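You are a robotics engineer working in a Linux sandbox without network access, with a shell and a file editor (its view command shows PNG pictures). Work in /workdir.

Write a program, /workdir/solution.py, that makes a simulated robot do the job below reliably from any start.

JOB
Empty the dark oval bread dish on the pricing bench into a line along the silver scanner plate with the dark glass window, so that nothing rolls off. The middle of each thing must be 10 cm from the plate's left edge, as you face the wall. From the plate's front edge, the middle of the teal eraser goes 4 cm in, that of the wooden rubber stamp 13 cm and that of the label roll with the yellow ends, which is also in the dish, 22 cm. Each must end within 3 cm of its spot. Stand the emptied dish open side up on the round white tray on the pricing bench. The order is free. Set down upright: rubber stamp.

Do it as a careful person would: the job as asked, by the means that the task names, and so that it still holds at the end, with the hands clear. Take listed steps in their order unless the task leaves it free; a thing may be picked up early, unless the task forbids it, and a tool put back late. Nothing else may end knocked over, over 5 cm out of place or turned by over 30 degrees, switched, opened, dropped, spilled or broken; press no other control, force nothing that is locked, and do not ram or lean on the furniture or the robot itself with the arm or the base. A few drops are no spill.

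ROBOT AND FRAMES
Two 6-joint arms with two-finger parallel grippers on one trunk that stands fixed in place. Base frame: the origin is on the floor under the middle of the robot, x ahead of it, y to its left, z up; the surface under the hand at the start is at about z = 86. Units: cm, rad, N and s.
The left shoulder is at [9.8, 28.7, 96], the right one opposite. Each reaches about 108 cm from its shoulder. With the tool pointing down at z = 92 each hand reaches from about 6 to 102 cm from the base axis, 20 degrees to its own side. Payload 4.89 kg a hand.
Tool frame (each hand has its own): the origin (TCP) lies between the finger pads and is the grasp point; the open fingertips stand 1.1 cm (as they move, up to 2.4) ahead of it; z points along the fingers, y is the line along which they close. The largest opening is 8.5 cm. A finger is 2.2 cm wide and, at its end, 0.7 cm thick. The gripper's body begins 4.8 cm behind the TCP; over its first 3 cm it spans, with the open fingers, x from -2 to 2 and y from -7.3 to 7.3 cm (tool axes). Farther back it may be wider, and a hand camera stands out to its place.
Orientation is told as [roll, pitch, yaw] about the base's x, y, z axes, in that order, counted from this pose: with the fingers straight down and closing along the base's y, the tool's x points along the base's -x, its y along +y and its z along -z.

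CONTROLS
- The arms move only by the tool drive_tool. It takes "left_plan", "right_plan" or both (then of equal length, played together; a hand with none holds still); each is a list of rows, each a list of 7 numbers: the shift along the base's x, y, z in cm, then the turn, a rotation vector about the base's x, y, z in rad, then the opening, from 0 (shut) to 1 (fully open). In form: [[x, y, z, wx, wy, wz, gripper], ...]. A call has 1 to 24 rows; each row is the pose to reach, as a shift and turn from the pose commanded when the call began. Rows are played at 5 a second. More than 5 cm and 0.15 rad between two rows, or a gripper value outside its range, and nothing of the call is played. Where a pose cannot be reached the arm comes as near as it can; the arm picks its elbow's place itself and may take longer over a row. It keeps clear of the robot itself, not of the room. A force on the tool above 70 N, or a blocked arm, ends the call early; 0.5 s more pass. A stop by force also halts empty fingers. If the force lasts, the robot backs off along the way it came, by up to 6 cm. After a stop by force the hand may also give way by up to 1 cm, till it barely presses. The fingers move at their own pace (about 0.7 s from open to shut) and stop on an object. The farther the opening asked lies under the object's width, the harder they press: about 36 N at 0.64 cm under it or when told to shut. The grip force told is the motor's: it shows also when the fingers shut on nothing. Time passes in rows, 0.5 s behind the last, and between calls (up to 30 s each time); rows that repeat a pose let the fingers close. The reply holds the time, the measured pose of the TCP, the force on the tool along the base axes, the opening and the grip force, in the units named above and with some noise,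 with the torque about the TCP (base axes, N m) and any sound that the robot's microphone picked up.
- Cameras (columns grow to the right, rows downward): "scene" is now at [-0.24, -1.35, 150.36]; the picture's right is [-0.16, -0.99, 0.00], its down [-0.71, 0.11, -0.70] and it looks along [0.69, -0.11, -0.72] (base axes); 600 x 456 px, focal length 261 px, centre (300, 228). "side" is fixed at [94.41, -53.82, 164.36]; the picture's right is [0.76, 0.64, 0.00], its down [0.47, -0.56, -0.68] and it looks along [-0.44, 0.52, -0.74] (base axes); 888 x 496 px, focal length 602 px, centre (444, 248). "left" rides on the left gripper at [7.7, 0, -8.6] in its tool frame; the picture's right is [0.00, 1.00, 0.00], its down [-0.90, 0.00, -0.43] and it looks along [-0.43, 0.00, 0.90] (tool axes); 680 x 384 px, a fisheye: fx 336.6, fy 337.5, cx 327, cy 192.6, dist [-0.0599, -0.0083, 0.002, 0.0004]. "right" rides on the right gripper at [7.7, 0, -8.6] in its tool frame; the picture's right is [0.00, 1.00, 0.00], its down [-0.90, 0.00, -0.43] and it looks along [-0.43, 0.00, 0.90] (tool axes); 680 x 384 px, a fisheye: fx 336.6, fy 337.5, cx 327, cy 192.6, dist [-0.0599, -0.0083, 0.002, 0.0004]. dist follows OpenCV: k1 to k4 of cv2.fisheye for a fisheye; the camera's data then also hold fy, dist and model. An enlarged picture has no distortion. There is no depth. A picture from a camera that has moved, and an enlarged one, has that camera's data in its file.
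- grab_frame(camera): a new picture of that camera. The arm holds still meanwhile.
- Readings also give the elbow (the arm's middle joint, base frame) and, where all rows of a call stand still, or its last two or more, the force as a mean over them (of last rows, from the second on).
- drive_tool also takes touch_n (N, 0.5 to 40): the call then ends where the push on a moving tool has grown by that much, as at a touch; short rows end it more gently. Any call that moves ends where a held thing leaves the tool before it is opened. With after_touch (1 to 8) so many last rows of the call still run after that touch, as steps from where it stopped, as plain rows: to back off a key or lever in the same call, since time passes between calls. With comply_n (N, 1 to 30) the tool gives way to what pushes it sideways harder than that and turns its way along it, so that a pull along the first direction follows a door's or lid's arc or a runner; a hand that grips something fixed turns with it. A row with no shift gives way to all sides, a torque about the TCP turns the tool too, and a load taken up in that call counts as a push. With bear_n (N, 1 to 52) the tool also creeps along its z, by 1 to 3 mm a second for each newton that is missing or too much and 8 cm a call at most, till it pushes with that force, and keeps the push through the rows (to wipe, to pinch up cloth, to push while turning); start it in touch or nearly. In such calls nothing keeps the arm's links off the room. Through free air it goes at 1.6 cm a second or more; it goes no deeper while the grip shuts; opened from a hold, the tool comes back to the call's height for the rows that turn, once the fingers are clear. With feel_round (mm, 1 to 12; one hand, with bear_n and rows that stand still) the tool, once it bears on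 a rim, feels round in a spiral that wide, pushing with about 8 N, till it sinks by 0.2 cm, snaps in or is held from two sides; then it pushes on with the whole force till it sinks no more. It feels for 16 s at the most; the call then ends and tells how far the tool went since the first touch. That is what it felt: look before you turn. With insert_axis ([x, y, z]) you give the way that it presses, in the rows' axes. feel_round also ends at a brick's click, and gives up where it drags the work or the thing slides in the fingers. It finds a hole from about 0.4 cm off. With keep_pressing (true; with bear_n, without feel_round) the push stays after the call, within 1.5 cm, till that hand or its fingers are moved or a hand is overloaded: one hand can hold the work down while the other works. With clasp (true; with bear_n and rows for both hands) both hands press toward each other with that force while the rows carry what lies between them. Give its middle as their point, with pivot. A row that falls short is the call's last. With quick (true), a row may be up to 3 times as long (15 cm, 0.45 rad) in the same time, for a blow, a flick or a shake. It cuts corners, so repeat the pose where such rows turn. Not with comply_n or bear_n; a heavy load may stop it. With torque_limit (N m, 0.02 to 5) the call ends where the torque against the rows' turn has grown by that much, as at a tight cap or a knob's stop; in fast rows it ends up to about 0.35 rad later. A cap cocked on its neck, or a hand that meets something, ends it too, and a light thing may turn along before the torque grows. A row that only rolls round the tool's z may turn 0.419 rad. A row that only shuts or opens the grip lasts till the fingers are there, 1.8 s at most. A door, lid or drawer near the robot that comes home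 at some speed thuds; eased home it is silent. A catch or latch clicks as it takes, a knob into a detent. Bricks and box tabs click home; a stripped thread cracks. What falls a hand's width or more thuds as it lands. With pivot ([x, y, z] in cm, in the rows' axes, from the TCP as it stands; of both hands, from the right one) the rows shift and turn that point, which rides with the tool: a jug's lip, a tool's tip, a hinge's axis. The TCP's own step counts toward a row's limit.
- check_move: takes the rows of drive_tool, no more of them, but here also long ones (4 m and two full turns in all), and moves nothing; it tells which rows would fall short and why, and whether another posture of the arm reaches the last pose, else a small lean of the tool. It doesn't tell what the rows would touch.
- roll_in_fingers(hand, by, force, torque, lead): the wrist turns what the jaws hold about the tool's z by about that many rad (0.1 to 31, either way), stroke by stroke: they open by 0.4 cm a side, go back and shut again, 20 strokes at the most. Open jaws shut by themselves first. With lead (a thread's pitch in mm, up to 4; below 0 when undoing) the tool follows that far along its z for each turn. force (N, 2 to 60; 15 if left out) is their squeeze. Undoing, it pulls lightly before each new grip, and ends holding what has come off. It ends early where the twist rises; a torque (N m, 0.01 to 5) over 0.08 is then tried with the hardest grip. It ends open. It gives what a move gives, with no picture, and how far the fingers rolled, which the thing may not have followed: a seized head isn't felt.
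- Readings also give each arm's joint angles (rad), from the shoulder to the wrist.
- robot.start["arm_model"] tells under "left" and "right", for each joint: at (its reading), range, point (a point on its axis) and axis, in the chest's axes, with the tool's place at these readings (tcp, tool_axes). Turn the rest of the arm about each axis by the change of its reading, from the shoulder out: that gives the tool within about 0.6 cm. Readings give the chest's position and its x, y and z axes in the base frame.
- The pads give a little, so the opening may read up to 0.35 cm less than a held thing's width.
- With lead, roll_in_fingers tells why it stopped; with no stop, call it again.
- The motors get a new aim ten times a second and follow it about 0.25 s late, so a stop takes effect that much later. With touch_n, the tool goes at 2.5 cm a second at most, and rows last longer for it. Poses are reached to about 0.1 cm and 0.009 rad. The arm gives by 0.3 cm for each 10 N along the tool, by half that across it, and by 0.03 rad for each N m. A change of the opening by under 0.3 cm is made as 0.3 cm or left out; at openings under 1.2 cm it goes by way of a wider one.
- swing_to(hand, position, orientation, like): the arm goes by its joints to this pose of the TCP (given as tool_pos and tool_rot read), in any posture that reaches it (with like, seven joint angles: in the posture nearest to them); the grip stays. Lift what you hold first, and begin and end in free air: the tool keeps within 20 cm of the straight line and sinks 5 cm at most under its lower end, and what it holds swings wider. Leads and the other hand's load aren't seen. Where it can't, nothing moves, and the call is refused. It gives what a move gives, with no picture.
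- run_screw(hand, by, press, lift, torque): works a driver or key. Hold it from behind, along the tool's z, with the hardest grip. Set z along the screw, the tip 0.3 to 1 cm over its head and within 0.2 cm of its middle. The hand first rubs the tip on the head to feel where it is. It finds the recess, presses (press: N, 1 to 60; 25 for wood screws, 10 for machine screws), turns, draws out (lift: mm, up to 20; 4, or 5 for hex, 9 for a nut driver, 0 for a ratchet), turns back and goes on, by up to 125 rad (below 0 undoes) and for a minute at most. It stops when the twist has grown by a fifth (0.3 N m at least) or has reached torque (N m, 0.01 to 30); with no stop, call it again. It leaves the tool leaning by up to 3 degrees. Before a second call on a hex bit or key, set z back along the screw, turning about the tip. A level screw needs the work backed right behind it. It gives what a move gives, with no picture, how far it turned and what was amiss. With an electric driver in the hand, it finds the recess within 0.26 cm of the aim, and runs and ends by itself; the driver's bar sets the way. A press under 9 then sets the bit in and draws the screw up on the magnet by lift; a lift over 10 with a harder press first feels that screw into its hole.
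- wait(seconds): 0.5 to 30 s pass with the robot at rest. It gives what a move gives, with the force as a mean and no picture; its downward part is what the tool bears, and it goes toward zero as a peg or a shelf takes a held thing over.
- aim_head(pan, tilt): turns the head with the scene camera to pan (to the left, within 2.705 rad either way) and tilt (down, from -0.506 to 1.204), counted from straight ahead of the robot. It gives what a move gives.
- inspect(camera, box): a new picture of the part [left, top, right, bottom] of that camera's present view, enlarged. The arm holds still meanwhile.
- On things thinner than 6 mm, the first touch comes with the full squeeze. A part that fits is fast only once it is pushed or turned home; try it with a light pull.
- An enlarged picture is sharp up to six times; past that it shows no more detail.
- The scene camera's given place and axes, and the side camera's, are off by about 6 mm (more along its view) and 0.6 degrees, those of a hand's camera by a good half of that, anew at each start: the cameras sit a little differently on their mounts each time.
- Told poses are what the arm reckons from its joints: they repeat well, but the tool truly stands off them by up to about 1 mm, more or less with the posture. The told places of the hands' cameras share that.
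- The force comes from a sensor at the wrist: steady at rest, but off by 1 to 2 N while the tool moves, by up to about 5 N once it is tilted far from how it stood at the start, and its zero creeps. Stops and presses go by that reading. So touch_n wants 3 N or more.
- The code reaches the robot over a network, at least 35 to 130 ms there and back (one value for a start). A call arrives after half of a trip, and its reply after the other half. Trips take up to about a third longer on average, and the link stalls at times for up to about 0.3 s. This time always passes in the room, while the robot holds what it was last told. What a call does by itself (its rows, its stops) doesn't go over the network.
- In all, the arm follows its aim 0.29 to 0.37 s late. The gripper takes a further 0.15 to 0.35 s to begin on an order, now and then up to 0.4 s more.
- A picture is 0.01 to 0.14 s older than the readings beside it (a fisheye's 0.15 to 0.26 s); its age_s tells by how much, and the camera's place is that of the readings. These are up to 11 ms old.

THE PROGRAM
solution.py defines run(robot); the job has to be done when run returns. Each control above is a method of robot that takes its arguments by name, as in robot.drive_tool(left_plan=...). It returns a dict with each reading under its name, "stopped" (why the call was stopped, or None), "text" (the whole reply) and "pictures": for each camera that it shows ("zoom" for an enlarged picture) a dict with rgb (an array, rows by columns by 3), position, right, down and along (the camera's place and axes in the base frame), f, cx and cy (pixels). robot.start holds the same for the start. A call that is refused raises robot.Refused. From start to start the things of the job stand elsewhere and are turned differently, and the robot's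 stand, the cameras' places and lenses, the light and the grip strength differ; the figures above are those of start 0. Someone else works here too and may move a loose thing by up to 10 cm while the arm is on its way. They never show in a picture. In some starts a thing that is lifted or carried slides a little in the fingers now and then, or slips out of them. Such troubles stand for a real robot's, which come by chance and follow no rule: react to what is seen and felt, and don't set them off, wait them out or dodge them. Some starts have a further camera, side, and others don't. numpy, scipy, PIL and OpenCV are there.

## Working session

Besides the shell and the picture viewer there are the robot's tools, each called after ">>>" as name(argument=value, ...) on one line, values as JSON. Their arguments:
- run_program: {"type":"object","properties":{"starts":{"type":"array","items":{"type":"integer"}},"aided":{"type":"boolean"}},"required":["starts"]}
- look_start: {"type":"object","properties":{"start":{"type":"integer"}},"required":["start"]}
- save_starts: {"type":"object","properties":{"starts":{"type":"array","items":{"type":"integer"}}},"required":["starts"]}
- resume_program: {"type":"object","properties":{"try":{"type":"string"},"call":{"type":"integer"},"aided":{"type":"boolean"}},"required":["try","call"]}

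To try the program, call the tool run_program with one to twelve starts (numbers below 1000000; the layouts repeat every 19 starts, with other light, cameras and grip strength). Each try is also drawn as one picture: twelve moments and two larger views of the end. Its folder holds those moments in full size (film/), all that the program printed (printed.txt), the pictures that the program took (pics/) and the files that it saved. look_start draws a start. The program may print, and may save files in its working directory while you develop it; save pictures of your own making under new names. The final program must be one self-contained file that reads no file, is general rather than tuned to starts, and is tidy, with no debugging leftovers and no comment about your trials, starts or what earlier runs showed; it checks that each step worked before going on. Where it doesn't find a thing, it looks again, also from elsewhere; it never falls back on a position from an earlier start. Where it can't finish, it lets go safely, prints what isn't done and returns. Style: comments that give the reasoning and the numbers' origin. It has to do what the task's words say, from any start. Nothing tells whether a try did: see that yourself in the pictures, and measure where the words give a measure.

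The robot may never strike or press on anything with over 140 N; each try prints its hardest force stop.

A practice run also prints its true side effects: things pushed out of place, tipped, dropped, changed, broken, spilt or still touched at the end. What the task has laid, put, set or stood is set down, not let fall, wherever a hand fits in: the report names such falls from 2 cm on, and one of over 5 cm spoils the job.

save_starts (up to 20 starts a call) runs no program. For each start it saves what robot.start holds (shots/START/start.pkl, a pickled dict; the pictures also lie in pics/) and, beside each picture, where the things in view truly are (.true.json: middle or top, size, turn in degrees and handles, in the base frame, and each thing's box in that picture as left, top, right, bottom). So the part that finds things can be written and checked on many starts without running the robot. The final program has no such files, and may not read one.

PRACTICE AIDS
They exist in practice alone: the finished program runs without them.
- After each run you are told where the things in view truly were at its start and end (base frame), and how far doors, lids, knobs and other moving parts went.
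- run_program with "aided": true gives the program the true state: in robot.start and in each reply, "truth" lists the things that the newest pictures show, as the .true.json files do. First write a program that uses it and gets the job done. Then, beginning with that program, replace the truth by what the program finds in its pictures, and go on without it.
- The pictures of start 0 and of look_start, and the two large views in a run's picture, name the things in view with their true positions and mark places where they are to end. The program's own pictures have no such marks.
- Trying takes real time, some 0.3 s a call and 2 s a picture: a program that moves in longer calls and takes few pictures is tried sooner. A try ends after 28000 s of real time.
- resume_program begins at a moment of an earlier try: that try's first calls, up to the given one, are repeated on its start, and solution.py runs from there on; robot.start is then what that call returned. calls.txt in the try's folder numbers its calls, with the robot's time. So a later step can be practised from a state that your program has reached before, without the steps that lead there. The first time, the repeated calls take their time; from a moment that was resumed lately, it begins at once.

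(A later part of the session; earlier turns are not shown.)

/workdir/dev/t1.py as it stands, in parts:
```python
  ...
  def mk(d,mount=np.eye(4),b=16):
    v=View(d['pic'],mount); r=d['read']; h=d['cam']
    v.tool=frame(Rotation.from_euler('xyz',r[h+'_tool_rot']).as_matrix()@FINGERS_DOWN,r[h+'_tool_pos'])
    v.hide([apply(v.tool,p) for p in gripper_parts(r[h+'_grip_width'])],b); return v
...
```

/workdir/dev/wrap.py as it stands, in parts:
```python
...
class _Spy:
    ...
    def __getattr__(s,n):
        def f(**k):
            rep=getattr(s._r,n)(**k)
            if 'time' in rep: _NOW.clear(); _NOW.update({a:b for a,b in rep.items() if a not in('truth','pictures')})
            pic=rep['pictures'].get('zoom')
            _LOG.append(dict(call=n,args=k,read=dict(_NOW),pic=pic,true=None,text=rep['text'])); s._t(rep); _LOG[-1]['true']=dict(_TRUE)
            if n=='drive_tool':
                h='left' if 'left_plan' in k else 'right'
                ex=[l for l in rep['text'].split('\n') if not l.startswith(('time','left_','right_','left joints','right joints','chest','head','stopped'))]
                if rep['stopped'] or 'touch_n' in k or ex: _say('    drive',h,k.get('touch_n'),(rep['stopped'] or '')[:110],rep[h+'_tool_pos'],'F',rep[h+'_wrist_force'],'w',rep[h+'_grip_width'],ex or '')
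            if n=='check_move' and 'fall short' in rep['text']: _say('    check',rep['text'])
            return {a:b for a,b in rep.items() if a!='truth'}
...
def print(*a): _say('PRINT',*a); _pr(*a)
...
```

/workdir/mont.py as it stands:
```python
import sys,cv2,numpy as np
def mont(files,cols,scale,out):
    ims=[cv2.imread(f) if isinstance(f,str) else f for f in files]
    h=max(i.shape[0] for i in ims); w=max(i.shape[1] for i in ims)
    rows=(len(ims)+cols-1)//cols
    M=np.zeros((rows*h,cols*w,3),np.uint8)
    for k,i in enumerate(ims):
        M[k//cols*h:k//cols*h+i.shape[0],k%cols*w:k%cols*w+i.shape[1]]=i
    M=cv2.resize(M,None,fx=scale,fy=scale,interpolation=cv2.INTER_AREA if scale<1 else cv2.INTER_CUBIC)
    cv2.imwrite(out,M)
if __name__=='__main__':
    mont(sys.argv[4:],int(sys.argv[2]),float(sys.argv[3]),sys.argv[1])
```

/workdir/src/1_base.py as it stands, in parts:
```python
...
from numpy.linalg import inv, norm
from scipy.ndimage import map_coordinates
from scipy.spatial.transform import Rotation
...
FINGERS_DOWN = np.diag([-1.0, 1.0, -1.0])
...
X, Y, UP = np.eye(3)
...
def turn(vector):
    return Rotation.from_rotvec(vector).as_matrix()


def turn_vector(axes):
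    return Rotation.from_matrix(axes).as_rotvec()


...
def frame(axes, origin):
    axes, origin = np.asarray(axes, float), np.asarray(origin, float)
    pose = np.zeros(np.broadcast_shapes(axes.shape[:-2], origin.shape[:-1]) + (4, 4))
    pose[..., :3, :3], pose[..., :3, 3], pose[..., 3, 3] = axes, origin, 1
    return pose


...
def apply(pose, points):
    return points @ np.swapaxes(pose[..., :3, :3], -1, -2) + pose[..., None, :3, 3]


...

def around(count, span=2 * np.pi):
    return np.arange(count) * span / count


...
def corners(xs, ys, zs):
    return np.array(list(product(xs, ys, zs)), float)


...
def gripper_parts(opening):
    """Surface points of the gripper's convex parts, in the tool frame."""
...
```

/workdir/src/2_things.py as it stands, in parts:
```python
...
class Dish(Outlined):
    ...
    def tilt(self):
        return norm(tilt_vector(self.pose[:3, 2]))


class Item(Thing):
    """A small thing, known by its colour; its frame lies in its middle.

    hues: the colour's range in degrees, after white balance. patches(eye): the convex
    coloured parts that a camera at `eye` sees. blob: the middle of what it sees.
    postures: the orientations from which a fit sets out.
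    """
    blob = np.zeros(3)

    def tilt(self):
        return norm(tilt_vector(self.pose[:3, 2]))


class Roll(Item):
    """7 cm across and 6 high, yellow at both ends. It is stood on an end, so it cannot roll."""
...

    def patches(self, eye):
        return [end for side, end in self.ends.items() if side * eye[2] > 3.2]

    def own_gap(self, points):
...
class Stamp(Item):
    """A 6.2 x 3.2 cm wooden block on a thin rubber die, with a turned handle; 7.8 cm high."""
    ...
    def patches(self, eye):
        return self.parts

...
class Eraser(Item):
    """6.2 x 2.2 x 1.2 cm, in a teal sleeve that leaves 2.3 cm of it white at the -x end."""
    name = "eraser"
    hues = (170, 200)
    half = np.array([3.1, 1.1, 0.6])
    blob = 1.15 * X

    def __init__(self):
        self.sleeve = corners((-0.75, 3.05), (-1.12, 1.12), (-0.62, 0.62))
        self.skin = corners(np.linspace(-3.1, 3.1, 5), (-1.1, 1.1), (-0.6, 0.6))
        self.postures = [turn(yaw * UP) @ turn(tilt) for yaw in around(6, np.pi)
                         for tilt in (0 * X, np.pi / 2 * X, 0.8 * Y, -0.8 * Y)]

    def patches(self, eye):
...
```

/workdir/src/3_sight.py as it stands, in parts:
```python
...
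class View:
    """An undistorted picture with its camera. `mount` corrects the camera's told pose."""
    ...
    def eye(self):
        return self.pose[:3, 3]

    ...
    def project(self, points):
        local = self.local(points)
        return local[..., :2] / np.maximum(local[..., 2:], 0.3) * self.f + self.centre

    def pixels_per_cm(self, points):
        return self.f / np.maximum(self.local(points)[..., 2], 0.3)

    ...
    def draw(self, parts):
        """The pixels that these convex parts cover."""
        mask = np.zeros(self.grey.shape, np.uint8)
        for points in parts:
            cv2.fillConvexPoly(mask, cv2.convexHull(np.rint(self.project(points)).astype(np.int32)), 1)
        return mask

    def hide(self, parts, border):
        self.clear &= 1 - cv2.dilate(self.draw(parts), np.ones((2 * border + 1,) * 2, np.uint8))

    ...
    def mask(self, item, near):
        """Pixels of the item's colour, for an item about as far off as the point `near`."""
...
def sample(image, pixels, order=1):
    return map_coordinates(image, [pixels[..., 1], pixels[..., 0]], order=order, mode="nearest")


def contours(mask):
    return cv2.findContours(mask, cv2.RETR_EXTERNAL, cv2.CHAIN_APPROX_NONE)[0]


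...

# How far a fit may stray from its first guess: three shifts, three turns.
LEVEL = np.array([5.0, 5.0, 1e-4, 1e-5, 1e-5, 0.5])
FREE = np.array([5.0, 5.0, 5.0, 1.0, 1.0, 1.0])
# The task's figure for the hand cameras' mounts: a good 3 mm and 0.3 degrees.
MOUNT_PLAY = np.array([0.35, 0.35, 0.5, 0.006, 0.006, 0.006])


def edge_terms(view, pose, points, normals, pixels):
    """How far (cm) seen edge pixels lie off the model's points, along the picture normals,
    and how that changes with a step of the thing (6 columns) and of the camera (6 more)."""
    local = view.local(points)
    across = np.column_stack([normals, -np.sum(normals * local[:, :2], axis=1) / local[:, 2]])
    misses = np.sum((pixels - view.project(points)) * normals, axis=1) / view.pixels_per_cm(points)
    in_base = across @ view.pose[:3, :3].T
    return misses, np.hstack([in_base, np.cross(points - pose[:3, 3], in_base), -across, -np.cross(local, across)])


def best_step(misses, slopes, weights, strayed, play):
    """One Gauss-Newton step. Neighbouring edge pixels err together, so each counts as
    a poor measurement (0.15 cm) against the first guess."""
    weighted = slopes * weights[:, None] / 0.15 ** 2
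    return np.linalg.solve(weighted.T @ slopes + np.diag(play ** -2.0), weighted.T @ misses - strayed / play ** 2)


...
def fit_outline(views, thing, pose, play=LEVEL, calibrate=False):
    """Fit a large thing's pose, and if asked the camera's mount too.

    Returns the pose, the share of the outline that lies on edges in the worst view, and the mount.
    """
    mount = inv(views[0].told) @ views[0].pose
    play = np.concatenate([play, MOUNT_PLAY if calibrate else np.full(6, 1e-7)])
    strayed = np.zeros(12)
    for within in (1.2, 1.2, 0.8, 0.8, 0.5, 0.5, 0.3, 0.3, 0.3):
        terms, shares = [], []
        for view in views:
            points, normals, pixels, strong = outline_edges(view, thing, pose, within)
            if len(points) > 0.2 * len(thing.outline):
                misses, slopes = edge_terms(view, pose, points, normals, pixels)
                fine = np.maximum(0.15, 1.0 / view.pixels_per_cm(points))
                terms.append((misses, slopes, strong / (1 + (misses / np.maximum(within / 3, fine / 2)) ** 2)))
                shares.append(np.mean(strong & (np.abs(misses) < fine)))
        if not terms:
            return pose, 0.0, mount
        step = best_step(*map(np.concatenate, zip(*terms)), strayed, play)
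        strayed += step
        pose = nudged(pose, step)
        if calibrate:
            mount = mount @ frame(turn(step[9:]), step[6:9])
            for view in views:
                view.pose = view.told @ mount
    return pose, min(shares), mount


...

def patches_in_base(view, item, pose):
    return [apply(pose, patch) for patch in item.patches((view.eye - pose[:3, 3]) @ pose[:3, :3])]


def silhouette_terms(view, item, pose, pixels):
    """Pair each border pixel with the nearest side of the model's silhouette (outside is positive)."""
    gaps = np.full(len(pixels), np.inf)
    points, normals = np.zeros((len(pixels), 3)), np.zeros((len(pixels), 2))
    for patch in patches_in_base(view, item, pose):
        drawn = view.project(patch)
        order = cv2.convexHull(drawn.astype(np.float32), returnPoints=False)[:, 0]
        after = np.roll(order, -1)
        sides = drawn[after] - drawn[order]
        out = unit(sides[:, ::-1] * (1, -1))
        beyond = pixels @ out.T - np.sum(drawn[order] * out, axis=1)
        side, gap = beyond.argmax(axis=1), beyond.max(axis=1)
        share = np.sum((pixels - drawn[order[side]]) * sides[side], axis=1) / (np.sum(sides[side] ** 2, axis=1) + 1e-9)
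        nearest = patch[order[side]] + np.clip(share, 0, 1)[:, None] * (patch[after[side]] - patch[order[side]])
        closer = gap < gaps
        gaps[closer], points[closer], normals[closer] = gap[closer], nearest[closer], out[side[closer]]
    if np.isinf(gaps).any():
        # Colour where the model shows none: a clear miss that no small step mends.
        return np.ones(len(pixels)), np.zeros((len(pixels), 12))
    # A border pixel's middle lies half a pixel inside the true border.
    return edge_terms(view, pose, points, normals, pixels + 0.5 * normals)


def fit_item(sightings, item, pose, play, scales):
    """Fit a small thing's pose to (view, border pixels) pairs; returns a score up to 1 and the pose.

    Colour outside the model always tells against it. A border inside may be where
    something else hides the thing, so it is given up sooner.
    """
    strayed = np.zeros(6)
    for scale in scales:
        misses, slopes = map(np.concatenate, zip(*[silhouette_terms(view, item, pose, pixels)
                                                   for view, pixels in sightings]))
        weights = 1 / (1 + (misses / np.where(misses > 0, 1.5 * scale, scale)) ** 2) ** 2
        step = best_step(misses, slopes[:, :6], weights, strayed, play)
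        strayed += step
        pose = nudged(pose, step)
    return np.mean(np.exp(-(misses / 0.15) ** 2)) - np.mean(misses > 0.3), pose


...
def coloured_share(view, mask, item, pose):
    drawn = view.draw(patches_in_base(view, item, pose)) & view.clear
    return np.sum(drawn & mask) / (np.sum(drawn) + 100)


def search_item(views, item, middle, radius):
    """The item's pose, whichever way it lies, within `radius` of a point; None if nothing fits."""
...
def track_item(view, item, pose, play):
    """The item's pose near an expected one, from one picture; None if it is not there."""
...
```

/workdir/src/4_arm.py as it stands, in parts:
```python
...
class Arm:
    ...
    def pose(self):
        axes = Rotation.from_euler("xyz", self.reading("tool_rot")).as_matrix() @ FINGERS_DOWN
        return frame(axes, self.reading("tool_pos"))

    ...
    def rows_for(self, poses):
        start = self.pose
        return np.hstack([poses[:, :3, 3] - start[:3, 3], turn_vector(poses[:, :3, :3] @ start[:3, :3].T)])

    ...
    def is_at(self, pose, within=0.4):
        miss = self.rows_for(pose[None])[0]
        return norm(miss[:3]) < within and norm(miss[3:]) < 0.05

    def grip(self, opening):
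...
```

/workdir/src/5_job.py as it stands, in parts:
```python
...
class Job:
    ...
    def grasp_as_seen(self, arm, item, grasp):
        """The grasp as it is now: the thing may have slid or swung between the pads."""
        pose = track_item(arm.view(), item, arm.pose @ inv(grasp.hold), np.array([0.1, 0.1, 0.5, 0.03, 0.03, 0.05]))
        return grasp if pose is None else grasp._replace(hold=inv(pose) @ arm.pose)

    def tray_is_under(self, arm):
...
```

```bash
cd /workdir && cut -c1-230 runs/007_start1/log.txt
```

```text
[   5.2 #3] find_roughly [('scanner plate', '[81.54 15.5  86.  ] yaw 0 tilt 0 ERR [0.54 0.5 ] (true yaw -90.0 tilt None)'), ('bread dish', '[49.04 12.22 86.  ] yaw 91 tilt 0 ERR [0.04 0.22] (true yaw -90.0 tilt 0)'), ('round tray'
[  17.4 #9] measure_outline True left 3 scanner plate [81.04 15.07 86.  ] yaw 0 tilt 0 ERR [0.04 0.07] (true yaw -90.0 tilt None) mount [-0.14  0.18 -0.1 ] (0.4s)
[  27.7 #15] measure_outline True left 3 bread dish [49.   12.03 86.  ] yaw 90 tilt 0 ERR [-0.    0.03] (true yaw -90.0 tilt 0) mount [-0.14  0.18 -0.1 ] (0.3s)
[  27.7 #15] look_for_items 
         label roll [49.08  7.05 90.01] yaw -174 tilt 11 ERR [ 0.08 -0.05 -0.09] (true yaw -88.0 tilt 12)
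         rubber stamp [46.9  14.74 90.3 ] yaw 82 tilt 0 ERR [-0.    0.04  0.  ] (true yaw -99.0 tilt 0)
         eraser [49.48 12.62 87.19] yaw 82 tilt 7 ERR [ 0.08 -0.08  0.19] (true yaw -97.0 tilt 0) (1.2s)
[  27.7 #16] best_grasp left label roll cost 1.86 own 1.22 open 7.9 rpy [ 0.2  -0.21 -0.2 ] at [ 0.1  -0.03  2.9 ] (0.7s)
[  27.7 #16] best_grasp right label roll cost 3.44 own 1.44 open 7.9 rpy [ 0.12 -0.82  0.81] at [0.22 0.22 2.81] (1.4s)
[  34.0 #19]   track label roll [49.12  7.08 90.01] yaw -178 tilt 11 ERR [ 0.12 -0.02 -0.09] (true yaw -88.0 tilt 12) shift [0.04 0.04 0.  ]
[  34.0 #19] still_there label roll True (0.1s)
[  37.7 #20]     drive left 5.0  [48.8, 6.55, 92.92] F [0.3, 0.7, 0.5] w 7.9 
[  39.9 #21] take left label roll True w 6.88 gf 24.4 F [-0.1, 1.0, 0.4] rot [0.199, -0.214, -0.199] (0.1s)
[  43.9 #22]       TRUE label roll [49.0, 7.1, 90.1] -> [89.1, 15.0, 91.0] -94.0 2
[  43.9 #22] carry True [89.11 15.1  90.98] yaw -180 tilt 0 ERR [ 0.01  0.1  -0.02] (true yaw -94.0 tilt 2) w 6.88 rot [-0.003, -0.196, -0.26] (0.1s)
[  43.9 #23]   track label roll [89.12 15.11 90.98] yaw -180 tilt 1 ERR [ 0.02  0.11 -0.02] (true yaw -94.0 tilt 2) shift [ 0.01  0.01 -0.  ]
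[  47.4 #25]       TRUE label roll [89.0, 15.0, 91.0] -> [89.0, 15.1, 89.2] -94.0 0
[  47.4 #25]     drive left 3.5 stopped in row 4 (left hand): the force on the tool changed by as much as was asked; the commanded pose now li [88.94, 15.25, 92.11] F [0.2, 0.7, 0.1] w 6.88 
[  47.4 #25] set_down True [89.05 15.15 89.21] yaw -180 tilt 0 ERR [0.05 0.05 0.01] (true yaw -94.0 tilt 0) (0.1s)
[  61.2 #33] look_for_items 
         label roll [89.15 15.16 89.2 ] yaw 73 tilt 0 ERR [0.15 0.06 0.  ] (true yaw -94.0 tilt 0) (0.5s)
[  71.6 #39] measure_outline True left 3 bread dish [49.02 12.   86.  ] yaw 90 tilt 0 ERR [0.02 0.  ] (true yaw -90.0 tilt 0) mount [-0.14  0.18 -0.1 ] (0.3s)
[  71.6 #39] look_for_items 
         rubber stamp [46.94 14.73 90.3 ] yaw 80 tilt 0 ERR [0.04 0.03 0.  ] (true yaw -99.0 tilt 0)
         eraser [49.51 12.59 87.87] yaw 81 tilt 111 ERR [ 0.11 -0.11  0.87] (true yaw -97.0 tilt 0) (1.0s)
[  71.6 #40] best_grasp left rubber stamp cost 0.12 own 0.00 open 5.0 rpy [ 0.    0.   -0.17] at [0.   0.   3.01] (0.6s)
[  71.6 #40] best_grasp right rubber stamp cost 0.63 own 0.25 open 5.0 rpy [ 0.   -0.5   0.36] at [-0.18  0.31  2.91] (0.8s)
[  76.9 #43]   track rubber stamp [47.25 14.69 90.3 ] yaw 81 tilt 0 ERR [ 0.35 -0.01 -0.  ] (true yaw -99.0 tilt 0) shift [ 0.31 -0.04 -0.  ]
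[  76.9 #43] still_there rubber stamp True (0.1s)
[  80.2 #44]     drive left 5.0  [46.93, 14.75, 93.3] F [0.3, 0.7, -0.1] w 5.05 
[  82.5 #45] take left rubber stamp True w 3.13 gf 25.0 F [-0.1, -0.1, 1.3] rot [0.004, 0.002, -0.166] (0.1s)
[  86.0 #46]       TRUE rubber stamp [46.9, 14.7, 90.3] -> [80.0, 15.1, 91.9] -89.0 1
[  86.0 #46] carry True [80.07 15.15 91.87] yaw 90 tilt 1 ERR [ 0.07  0.05 -0.03] (true yaw -89.0 tilt 1) w 3.13 rot [-0.002, -0.009, 0.003] (0.1s)
[  86.0 #47]   track rubber stamp [80.15 15.15 92.13] yaw 91 tilt 6 ERR [0.15 0.05 0.23] (true yaw -89.0 tilt 1) shift [ 0.09 -0.01  0.25]
[  87.8 #48]       TRUE rubber stamp [80.0, 15.1, 91.9] -> [79.9, 14.9, 91.9] -90.0 6
[  89.5 #49]       TRUE rubber stamp [79.9, 14.9, 91.9] -> [79.9, 15.0, 90.2] -90.0 6
[  89.5 #49]     drive left 3.5 stopped in row 4 (left hand): the force on the tool changed by as much as was asked; the commanded pose now li [80.24, 15.04, 93.2] F [0.3, 0.0, 0.5] w 3.13 
[  90.6 #50]     drive left 3.5 stopped in row 3 (left hand): the force on the tool changed by as much as was asked; the commanded pose now li [80.23, 15.04, 93.2] F [0.2, 0.1, 0.0] w 3.13 
[  90.6 #50] set_down True [80.04 15.03 90.45] yaw 90 tilt 0 ERR [0.14 0.03 0.25] (true yaw -90.0 tilt 6) (0.2s)
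[  92.7 #51]       TRUE rubber stamp [79.9, 15.0, 90.2] -> [79.5, 15.0, 90.1] -90.0 0
[ 104.5 #58] look_for_items 
         label roll [89.24 15.18 89.2 ] yaw 17 tilt 0 ERR [0.24 0.08 0.  ] (true yaw -94.0 tilt 0)
         rubber stamp [79.63 15.04 90.1 ] yaw 90 tilt 0 ERR [0.13 0.04 0.  ] (true yaw -90.0 tilt 0) (0.7s)
[ 114.8 #64] measure_outline True left 3 bread dish [49.   12.01 86.  ] yaw 90 tilt 0 ERR [-0.    0.01] (true yaw -90.0 tilt 0) mount [-0.14  0.18 -0.1 ] (0.3s)
[ 114.8 #64] look_for_items 
         eraser [49.47 12.62 87.17] yaw 83 tilt 6 ERR [ 0.07 -0.08  0.17] (true yaw -97.0 tilt 0) (0.7s)
[ 114.8 #65] best_grasp left eraser cost 0.80 own 0.60 open 7.8 rpy [-0.02 -0.11 -0.12] at [-0.   -0.    1.43] (0.1s)
[ 114.8 #65] best_grasp right eraser cost 1.29 own 0.60 open 7.8 rpy [-0.02 -0.11 -0.12] at [-0.   -0.    1.43] (0.1s)
[ 118.7 #68]   track eraser [49.45 12.66 87.17] yaw 83 tilt 6 ERR [ 0.05 -0.04  0.17] (true yaw -97.0 tilt 0) shift [-0.02  0.04 -0.  ]
[ 118.7 #68] still_there eraser True (0.1s)
[ 123.7 #69]     drive left 5.0  [49.34, 12.67, 88.59] F [0.1, 0.5, 0.4] w 7.84 
[ 126.0 #70] take left eraser True w 6.2 gf 24.5 F [-0.2, 0.4, 0.5] rot [-0.016, -0.106, -0.12] (0.1s)
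[ 129.1 #71]       TRUE eraser [49.4, 12.6, 87.0] -> [71.0, 14.9, 88.4] -90.0 6
[ 129.1 #71] carry True [71.04 15.02 88.62] yaw 90 tilt 0 ERR [0.04 0.12 0.22] (true yaw -90.0 tilt 6) w 6.2 rot [-0.004, -0.005, -0.002] (0.0s)
[ 129.1 #72]   track eraser [71.16 14.91 88.23] yaw 89 tilt 1 ERR [ 0.16 -0.09 -0.17] (true yaw -90.0 tilt 6) shift [ 0.13 -0.11 -0.39]
[ 132.4 #74]       TRUE eraser [70.8, 15.1, 88.4] -> [70.9, 15.1, 86.9] -89.0 5
[ 132.4 #74]     drive left 3.5 stopped in row 4 (left hand): the force on the tool changed by as much as was asked; the commanded pose now li [70.98, 15.13, 88.56] F [0.3, 0.7, 0.6] w 6.2 
[ 132.4 #74] set_down True [71.13 15.03 86.74] yaw 90 tilt 0 ERR [ 0.23 -0.07 -0.16] (true yaw -89.0 tilt 5) (0.1s)
[ 134.5 #75]       TRUE eraser [70.9, 15.1, 86.9] -> [71.0, 15.1, 86.8] -89.0 0
[ 146.6 #82] look_for_items 
         label roll [89.28 15.2  89.2 ] yaw 114 tilt 0 ERR [0.28 0.1  0.  ] (true yaw -94.0 tilt 0)
         rubber stamp [79.73 15.04 90.1 ] yaw 90 tilt 0 ERR [0.23 0.04 0.  ] (true yaw -90.0 tilt 0)
         eraser [71.01 15.03 86.94] yaw 91 tilt 7 ERR [ 0.01 -0.07  0.14] (true yaw -89.0 tilt 0) (0.9s)
[ 156.8 #88] measure_outline True left 3 bread dish [48.99 12.04 86.  ] yaw 90 tilt 0 ERR [-0.01  0.04] (true yaw -90.0 tilt 0) mount [-0.14  0.18 -0.1 ] (0.3s)
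[ 156.8 #89] best_grasp left bread dish cost 0.39 own 0.00 open 3.2 rpy [ 0.46 -0.   -1.57] at [0.   6.13 5.79] (0.0s)
[ 156.8 #89] best_grasp right bread dish cost 0.43 own 0.00 open 3.2 rpy [-0.46  0.    1.58] at [0.   6.13 5.79] (0.0s)
[ 162.8 #92] still_there bread dish True (0.1s)
[ 167.5 #93]     drive left 5.0  [42.88, 11.99, 91.78] F [0.1, 0.6, -0.3] w 3.19 
[ 169.8 #94] take left bread dish True w 0.43 gf 21.8 F [0.8, 1.6, 1.3] rot [0.461, 0.01, -1.56] (0.1s)
[ 173.3 #95]       TRUE bread dish [48.8, 12.0, 89.4] -> [52.7, -25.1, 92.9] -90.0 1
[ 173.3 #95] carry True [ 52.95 -25.08  89.46] yaw 90 tilt 1 ERR [0.25 0.02] (true yaw -90.0 tilt 1) w 0.43 rot [0.459, -0.009, -1.573] (0.1s)
[ 173.3 #96] tray_is_under True [ 52.21 -24.78  86.  ] yaw 0 tilt 0 ERR [0.01 0.12] (true yaw -89.0 tilt 0) (0.1s)
[ 175.1 #97]       TRUE bread dish [52.7, -25.1, 92.9] -> [51.9, -24.8, 92.9] -90.0 1
[ 177.4 #98]       TRUE bread dish [51.9, -24.8, 92.9] -> [52.0, -24.9, 89.8] -90.0 1
[ 177.4 #98]     drive left 3.5 stopped in row 4 (left hand): the force on the tool changed by as much as was asked; the commanded pose now li [46.1, -24.82, 92.17] F [-0.3, 0.8, 0.5] w 0.43 
[ 177.4 #98] set_down True [ 52.24 -24.82  86.39] yaw 90 tilt 0 ERR [0.24 0.08] (true yaw -90.0 tilt 1) (0.2s)
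[ 196.4 #107] measure_outline True right 3 bread dish [ 51.93 -24.97  86.3 ] yaw 90 tilt 0 ERR [-0.07 -0.07] (true yaw -90.0 tilt 0) mount [-0.35  0.14  0.68] (0.3s)
[ 210.5 #114] look_for_items 
         label roll [89.2  15.16 89.2 ] yaw -3 tilt 0 ERR [0.2  0.06 0.  ] (true yaw -94.0 tilt 0)
         rubber stamp [79.59 15.02 90.1 ] yaw -90 tilt 0 ERR [0.09 0.02 0.  ] (true yaw -90.0 tilt 0)
         eraser [70.87 17.28 87.04] yaw -89 tilt 6 ERR [-0.13  2.18  0.24] (true yaw -89.0 tilt 0) (0.9s)
[ 220.1 #120] look_for_items 
         label roll [89.29 15.21 89.2 ] yaw -132 tilt 0 ERR [0.29 0.11 0.  ] (true yaw -94.0 tilt 0)
         rubber stamp [79.72 15.02 90.1 ] yaw 90 tilt 0 ERR [0.22 0.02 0.  ] (true yaw -90.0 tilt 0)
         eraser [71.02 15.02 86.97] yaw 91 tilt 6 ERR [ 0.02 -0.08  0.17] (true yaw -89.0 tilt 0) (1.1s)
[ 229.9 #126] look_for_items 
         label roll [89.2  15.17 89.2 ] yaw -123 tilt 0 ERR [0.2  0.07 0.  ] (true yaw -94.0 tilt 0)
         rubber stamp [79.59 15.03 90.1 ] yaw -90 tilt 0 ERR [0.09 0.03 0.  ] (true yaw -90.0 tilt 0)
         eraser [70.85 17.3  86.99] yaw -89 tilt 7 ERR [-0.15  2.2   0.19] (true yaw -89.0 tilt 0) (0.9s)
[ 239.6 #132] look_for_items 
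         label roll [89.25 15.18 89.2 ] yaw 135 tilt 0 ERR [0.25 0.08 0.  ] (true yaw -94.0 tilt 0)
         rubber stamp [79.7  15.03 90.1 ] yaw 91 tilt 0 ERR [0.2  0.03 0.  ] (true yaw -90.0 tilt 0)
         eraser [71.   15.02 87.  ] yaw 91 tilt 6 ERR [ 0.   -0.08  0.2 ] (true yaw -89.0 tilt 0) (1.1s)
[ 249.4 #138] look_for_items 
         label roll [89.22 15.17 89.2 ] yaw -128 tilt 0 ERR [0.22 0.07 0.  ] (true yaw -94.0 tilt 0)
         rubber stamp [79.6  15.02 90.1 ] yaw 90 tilt 0 ERR [0.1  0.02 0.  ] (true yaw -90.0 tilt 0)
         eraser [70.86 17.3  87.06] yaw -89 tilt 6 ERR [-0.14  2.2   0.26] (true yaw -89.0 tilt 0) (0.9s)
[ 254.1 #139] PRINT Not done: eraser.
```

View /workdir/runs/007_start1/film.png

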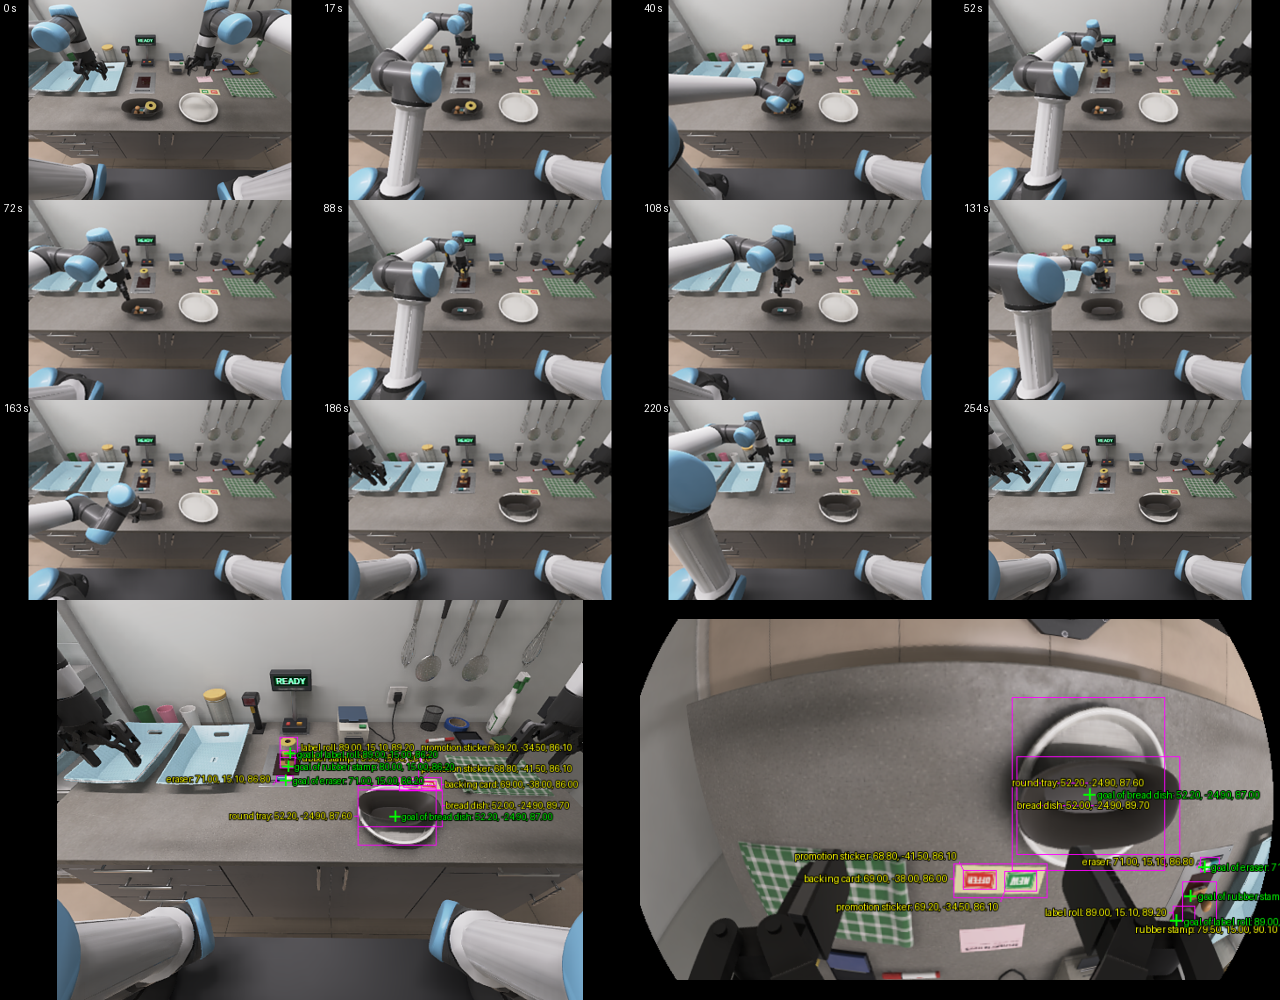

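```bash
cd /workdir && ls runs/007_start1/pics | head -8 && cat > dev/ol.py <<'EOF'
# offline access to a dev run's views
import sys,pickle,time,glob,json,os; sys.path.insert(0,'/workdir')
exec(''.join(open(f).read() for f in sorted(glob.glob('/workdir/src/[1-5]*.py'))))
from mont import mont
np.set_printoptions(precision=2,suppress=True,linewidth=180)
yaw=lambda p:round(float(np.degrees(np.arctan2(p[1,0],p[0,0]))),1)
class Run:
    def __init__(s,n):
        s.dir=glob.glob(f'/workdir/runs/{int(n):03d}_*')[0]; s.L=pickle.load(open(s.dir+'/log.pkl','rb'))
        s.idx=[i+1 for i,e in enumerate(s.L) if e['pic'] is not None]
        files=sorted(glob.glob(s.dir+'/pics/*_zoom.png')); assert len(files)==len(s.idx),(len(files),len(s.idx))
        s.file=dict(zip(s.idx,files))
    def view(s,k,mount=None,b=7):
        e=s.L[k-1]; pic=dict(e['pic'],rgb=cv2.imread(s.file[k])[...,::-1]); h=e['args']['camera']; r=e['read']
        v=View(pic,e.get('mount',np.eye(4)) if mount is None else mount); v.rgb=pic['rgb']; v.true=e['true']; v.cam=h; v.e=e
        if h!='scene':
            v.tool=frame(Rotation.from_euler('xyz',r[h+'_tool_rot']).as_matrix()@FINGERS_DOWN,r[h+'_tool_pos'])
            v.hide([apply(v.tool,p) for p in gripper_parts(r[h+'_grip_width'])],b)
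        return v
    def last(s,k,n=3): return [s.view(i) for i in [i for i in s.idx if i<=k][-n:]]
def overlay(v,it,pose,half=5.0,size=330,raw=False):
    c=v.project(pose[:3,3]); r=half*v.pixels_per_cm(pose[:3,3]); z=size/(2*r)
    M=np.array([[z,0,(r-c[0])*z],[0,z,(r-c[1])*z]]); w=lambda a,f=cv2.INTER_CUBIC:cv2.warpAffine(a,M,(size,size),flags=f)
    im=w(v.rgb[...,::-1].copy()); im=np.clip(im*(1.4),0,255).astype(np.uint8)
    if raw: return im
    cl=w(v.clear,cv2.INTER_NEAREST); im[cl==0,0]=np.minimum(im[cl==0,0].astype(int)+50,255)
    cv2.drawContours(im,contours(w(v.mask(it,pose[:3,3]),cv2.INTER_NEAREST)),-1,(0,255,0),1)
    for p in patches_in_base(v,it,pose): cv2.polylines(im,[cv2.convexHull(np.rint(v.project(p)@M[:,:2].T+M[:,2]).astype(np.int32))],True,(255,0,255),1)
    return im
def truepose(v,it,tilt=False):
    t=v.true[it.name]; return frame(turn(np.radians(t['yaw']+(180 if isinstance(it,Eraser) else 0))*UP),t['centre'])
EOF
cat > dev/t3.py <<'EOF'
from ol import *
R=Run(7); ims=[]; E=Eraser(); S=Stamp()
for k in (64,114):
    for v in R.last(k): ims.append(overlay(v,E,truepose(v,E),4))
v=R.view(68); ims.append(overlay(v,E,truepose(v,E),4))
v=R.view(72); ims.append(overlay(v,E,truepose(v,E),4))
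for k in (43,47): v=R.view(k); ims.append(overlay(v,S,truepose(v,S)))
for v in R.last(58)[:2]: ims.append(overlay(v,S,truepose(v,S)))
mont(ims,4,1,'v/a.png')
EOF
python3 dev/t3.py
```

```text
000_left.json
000_left.png
000_right.json
000_right.png
000_scene.json
000_scene.png
000_side.json
000_side.png
```

View /workdir/v/a.png

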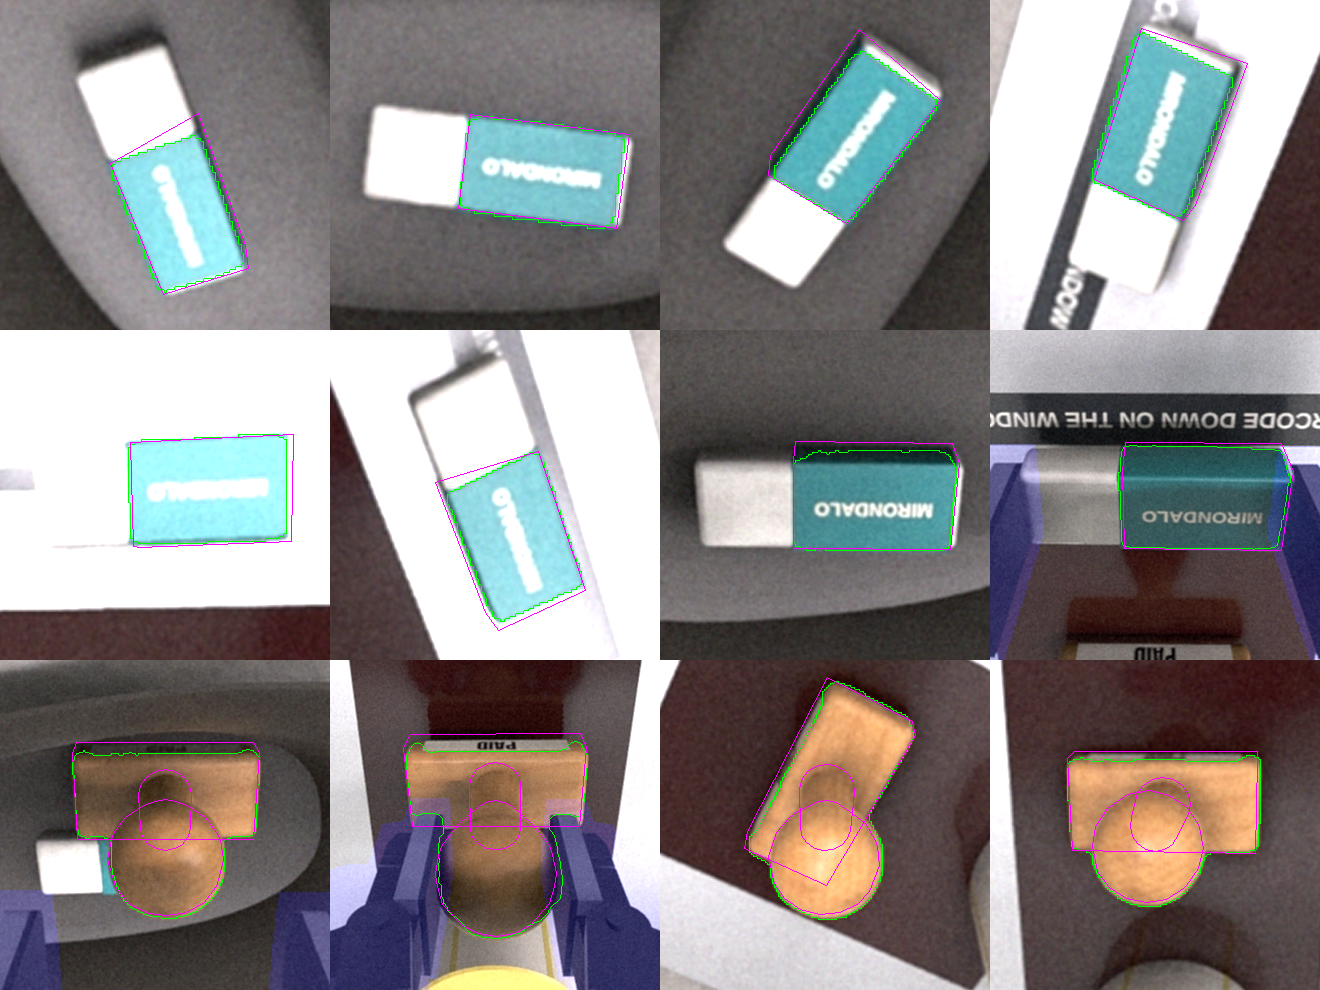

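```bash
cd /workdir && python3 - <<'EOF'
import re
def sub(f,a,b,n=1):
    s=open(f).read(); assert s.count(a)>=1,(f,a); open(f,'w').write(s.replace(a,b) if n==0 else s.replace(a,b,n))
T='src/2_things.py'; S='src/3_sight.py'; J='src/5_job.py'
sub(T,'''    hues: the colour's range in degrees, after white balance. patches(eye): the convex
    coloured parts that a camera at `eye` sees. blob: the middle of what it sees.
    postures: the orientations from which a fit sets out.
''','''    hues: the colour's range in degrees, after white balance. patches(eye, sure): the convex
    parts that a camera at `eye` may see in that colour, or surely does. blob: their middle.
    postures: the orientations from which a fit sets out.
''')
sub(T,'''    def patches(self, eye):
        return [end for''','''    def patches(self, eye, sure):
        return [end for''')
sub(T,'''    def patches(self, eye):
        return self.parts
''','''    def patches(self, eye, sure):
        """One side of the block bears a white label, so only the block's top is sure."""
        block, *handle = self.parts
        return [block[1::2] if sure else block, *handle]
''')
sub(T,'''corners((-0.75, 3.05), (-1.12, 1.12), (-0.62, 0.62))''','''corners((-0.75, 2.97), (-1.1, 1.1), (-0.6, 0.6))''')
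sub(T,'''blob = 1.15 * X''','''blob = 1.11 * X''')
sub(T,'''    def patches(self, eye):
        seen = np.any((eye - self.sleeve)[:, 1:] * self.sleeve[:, 1:] > 0, axis=1)
''','''    def patches(self, eye, sure):
        """A side in the shade has too little colour, so only the face turned most to the camera is sure."""
        facing = ((eye - self.sleeve) * np.sign(self.sleeve))[:, 1:]
        seen = np.any(facing >= (max(facing.max(), 0) if sure else 0), axis=1)
''')
sub(S,'''# How far a fit may stray from its first guess: three shifts, three turns.
LEVEL = np.array([5.0, 5.0, 1e-4, 1e-5, 1e-5, 0.5])
FREE = np.array([5.0, 5.0, 5.0, 1.0, 1.0, 1.0])
''','''# A fit's play: each column is a step (three shifts, three turns) by which it may well stray.
LEVEL = np.diag([5.0, 5.0, 0.0, 0.0, 0.0, 0.5])
FREE = np.diag([5.0, 5.0, 5.0, 1.0, 1.0, 1.0])
''')
sub(S,'MOUNT_PLAY = np.array(','MOUNT_PLAY = np.diag(')
sub(S,'''    """One Gauss-Newton step. Neighbouring edge pixels err together, so each counts as
    a poor measurement (0.15 cm) against the first guess."""
    weighted = slopes * weights[:, None] / 0.15 ** 2
    return np.linalg.solve(weighted.T @ slopes + np.diag(play ** -2.0), weighted.T @ misses - strayed / play ** 2)
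''','''    """One Gauss-Newton step; `strayed` counts up how much of the play is used. Neighbouring edge
    pixels err together, so each counts as a poor measurement (0.15 cm) against the first guess."""
    slopes = slopes @ play
    weighted = slopes * weights[:, None] / 0.15 ** 2
    amounts = np.linalg.solve(weighted.T @ slopes + np.eye(len(strayed)), weighted.T @ misses - strayed)
    strayed += amounts
    return play @ amounts
''')
sub(S,'''    play = np.concatenate([play, MOUNT_PLAY if calibrate else np.full(6, 1e-7)])
''','''    play = block_diag(play, MOUNT_PLAY * calibrate)
''')
sub(S,'''        strayed += step
''','',0)
sub('src/1_base.py','from scipy.ndimage','from scipy.linalg import block_diag\nfrom scipy.ndimage')
sub(S,'''def patches_in_base(view, item, pose):
    return [apply(pose, patch) for patch in item.patches((view.eye - pose[:3, 3]) @ pose[:3, :3])]


def silhouette_terms(view, item, pose, pixels):''','''def patches_in_base(view, item, pose, sure):
    return [apply(pose, patch) for patch in item.patches((view.eye - pose[:3, 3]) @ pose[:3, :3], sure)]


def silhouette_terms(view, item, pose, pixels, sure):''')
sub(S,'for patch in patches_in_base(view, item, pose):','for patch in patches_in_base(view, item, pose, sure):')
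sub(S,'''def fit_item(sightings''','''def border_terms(view, item, pose, pixels):
    """A border may lie anywhere between what is surely coloured and what may be."""
    (outer, outer_slopes), (inner, inner_slopes) = (silhouette_terms(view, item, pose, pixels, sure)
                                                    for sure in (False, True))
    return (np.maximum(outer, 0) + np.minimum(inner, 0),
            outer_slopes * (outer > 0)[:, None] + inner_slopes * (inner < 0)[:, None])


def fit_item(sightings''')
sub(S,'''zip(*[silhouette_terms(view, item, pose, pixels)
                                                   for view, pixels in sightings]))''','''zip(*[border_terms(view, item, pose, pixels)
                                                   for view, pixels in sightings]))''')
sub(S,'view.draw(patches_in_base(view, item, pose)) & view.clear','view.draw(patches_in_base(view, item, pose, sure=True)) & view.clear')
sub(J,'''        """The grasp as it is now: the thing may have slid or swung between the pads."""
        pose = track_item(arm.view(), item, arm.pose @ inv(grasp.hold), np.array([0.1, 0.1, 0.5, 0.03, 0.03, 0.05]))
        return grasp if pose is None else grasp._replace(hold=inv(pose) @ arm.pose)
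''','''        """The grasp as it is now: the thing may have slid or swung between the pads. One picture
        tells that only roughly, so changes under 0.5 cm and 0.15 rad, which do no harm, are ignored."""
        expected = arm.pose @ inv(grasp.hold)
        pose = track_item(arm.view(), item, expected, play_in_fingers(arm.pose))
        if pose is None or is_near(pose, expected, 0.5, 0.15):
            return grasp
        return grasp._replace(hold=inv(pose) @ arm.pose)
''')
sub(J,'play_in_fingers(arm.pose)','play_in_fingers(arm.pose, expected)')
sub(S,'''def edge_terms(view''','''def play_in_fingers(tool, pose):
    """Between the pads a thing can slide along their faces and swing about the closing line, but little else."""
    shifts, turns = tool[:3, :3] * (0.15, 0.05, 0.3), tool[:3, :3] * (0.02, 0.08, 0.02)
    return np.block([[shifts, np.cross(turns.T, (pose - tool)[:3, 3]).T], [0 * shifts, turns]])


def edge_terms(view''')
sub('src/1_base.py','''def around(count''','''def is_near(first, second, cm, rad):
    return norm((first - second)[:3, 3]) < cm and norm(turn_vector(first[:3, :3] @ second[:3, :3].T)) < rad


def around(count''')
sub('src/4_arm.py','''        miss = self.rows_for(pose[None])[0]
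        return norm(miss[:3]) < within and norm(miss[3:]) < 0.05
''','''        return is_near(self.pose, pose, within, 0.05)
''')
sub('dev/ol.py','''for p in patches_in_base(v,it,pose): cv2''','''for p in patches_in_base(v,it,pose,False): cv2''')
EOF
cat > dev/sub.py <<'EOF'
B='/workdir/src/1_base.py'; T='/workdir/src/2_things.py'; S='/workdir/src/3_sight.py'; A='/workdir/src/4_arm.py'; J='/workdir/src/5_job.py'
def sub(f,a,b,n=1):
    s=open(f).read(); assert s.count(a)>=1,(f,a); assert n==0 or s.count(a)==1,('many',a); open(f,'w').write(s.replace(a,b))
def cut(f,a,z,b):
    "replace from the start of a up to (not including) z"
    s=open(f).read(); i=s.index(a); j=s.index(z,i+1) if z else len(s); open(f,'w').write(s[:i]+b+s[j:])
EOF
cat > dev/t3.py <<'EOF'
from ol import *
R=Run(7)
for k in (15,33,39,58,64,82,114,126):
    vs=R.last(k)
    for it in (Roll(),Stamp(),Eraser()):
        t=vs[-1].true[it.name]; c=np.array(t['centre']); it.pose=p=search_item(vs,it,c,8)
        if p is None: continue
        print(k,it.name,p[:3,3]-c,round(np.degrees(it.tilt())),t['tilt'])
        if isinstance(it,Eraser):
            p=truepose(vs[-1],it)
            for v in vs:
                g=lambda P:sample(v.grey,v.project(apply(p,P)))
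                sl=np.median(g(corners((-.4,.5,1.5,2.6),(-.7,.7),(.6,))))
                a=np.log(g(corners((-2.7,-2.2,-1.7,-1.2),(-.7,0,.7),(.6,)))/sl); b=np.log(g(corners((3.45,3.9,4.4,4.9),(-.7,0,.7),(.6,)))/sl)
                print('      ',round(sl),np.percentile(a,[10,50,90]),np.percentile(b,[10,50,90]))
for k,it in ((23,Roll()),(47,Stamp()),(72,Eraser())):
    v=R.view(k); e=v.e['track'][1]; it.pose=p=track_item(v,it,e,play_in_fingers(v.tool,e)); print(it.name,p[:3,3]-v.true[it.name]['centre'],np.degrees(it.tilt()),v.true[it.name]['tilt'])
for k,it in ((19,Roll()),(43,Stamp()),(68,Eraser())):
    v=R.view(k); e=v.e['track'][1]; it.pose=p=track_item(v,it,e,LEVEL); print(it.name,p[:3,3]-v.true[it.name]['centre'])
EOF
python3 dev/t3.py
```

```text
15 label roll [ 0.08 -0.05 -0.01] 11 12
15 rubber stamp [-0.01  0.04  0.18] 0 0
15 eraser [ 0.09 -0.01  0.54] 45 0
       146 [0.   0.06 0.09] [-0.4  -0.29 -0.23]
       117 [0.14 0.26 0.41] [-0.52 -0.5  -0.46]
       111 [-0.14  0.15  0.25] [-0.58 -0.53 -0.4 ]
33 label roll [ 0.15  0.06 -0.05] 2 0
39 rubber stamp [0.02 0.03 0.13] 0 0
39 eraser [0.19 0.   0.29] 39 0
       154 [0.44 0.5  0.5 ] [-0.34 -0.27 -0.04]
       124 [0.5  0.59 0.62] [-0.56 -0.52 -0.49]
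       124 [0.06 0.23 0.67] [-0.58 -0.51 -0.4 ]
58 label roll [ 0.24  0.08 -0.08] 2 0
58 rubber stamp [0.06 0.04 0.19] 1 0
64 rubber stamp [-0.4   0.09 -2.21] 106 0
64 eraser [ 0.02 -0.01  0.11] 9 0
       153 [0.35 0.39 0.43] [-0.39 -0.35 -0.32]
       128 [0.5  0.53 0.54] [-0.6  -0.57 -0.54]
       110 [0.65 0.67 0.69] [-0.65 -0.59 -0.55]
82 label roll [ 0.28  0.1  -0.11] 2 0
82 rubber stamp [0.09 0.03 0.14] 2 0
82 eraser [-0.03 -0.03  0.03] 4 0
       112 [0.49 0.54 0.58] [-0.47  0.68  0.7 ]
       136 [0.54 0.55 0.57] [-0.24  0.61  0.62]
       117 [0.64 0.66 0.69] [-0.61  0.37  0.58]
114 label roll [ 0.2   0.06 -0.08] 2 0
114 rubber stamp [0.05 0.01 0.18] 1 0
114 eraser [-0.09  2.15  0.01] 3 0
       114 [0.59 0.61 0.63] [0.19 0.59 0.69]
       163 [0.4  0.41 0.42] [0.43 0.44 0.45]
       147 [0.38 0.39 0.41] [0.43 0.5  0.55]
126 label roll [ 0.2   0.07 -0.08] 2 0
126 rubber stamp [0.04 0.02 0.18] 1 0
126 eraser [-0.11  2.17  0.04] 3 0
       126 [0.6  0.61 0.62] [0.22 0.57 0.68]
       159 [0.4  0.41 0.43] [0.44 0.46 0.47]
       154 [0.37 0.4  0.42] [0.41 0.47 0.5 ]
label roll [ 0.03  0.12 -0.02] 0.80861289003517 2
rubber stamp [0.04 0.05 0.11] 1.1527580409290354 1
eraser [-0.08 -0.05  0.15] 1.8983774253754881 6
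label roll [ 0.12 -0.02 -0.09]
rubber stamp [0.09 0.03 0.  ]
eraser [0.02 0.01 0.17]
```

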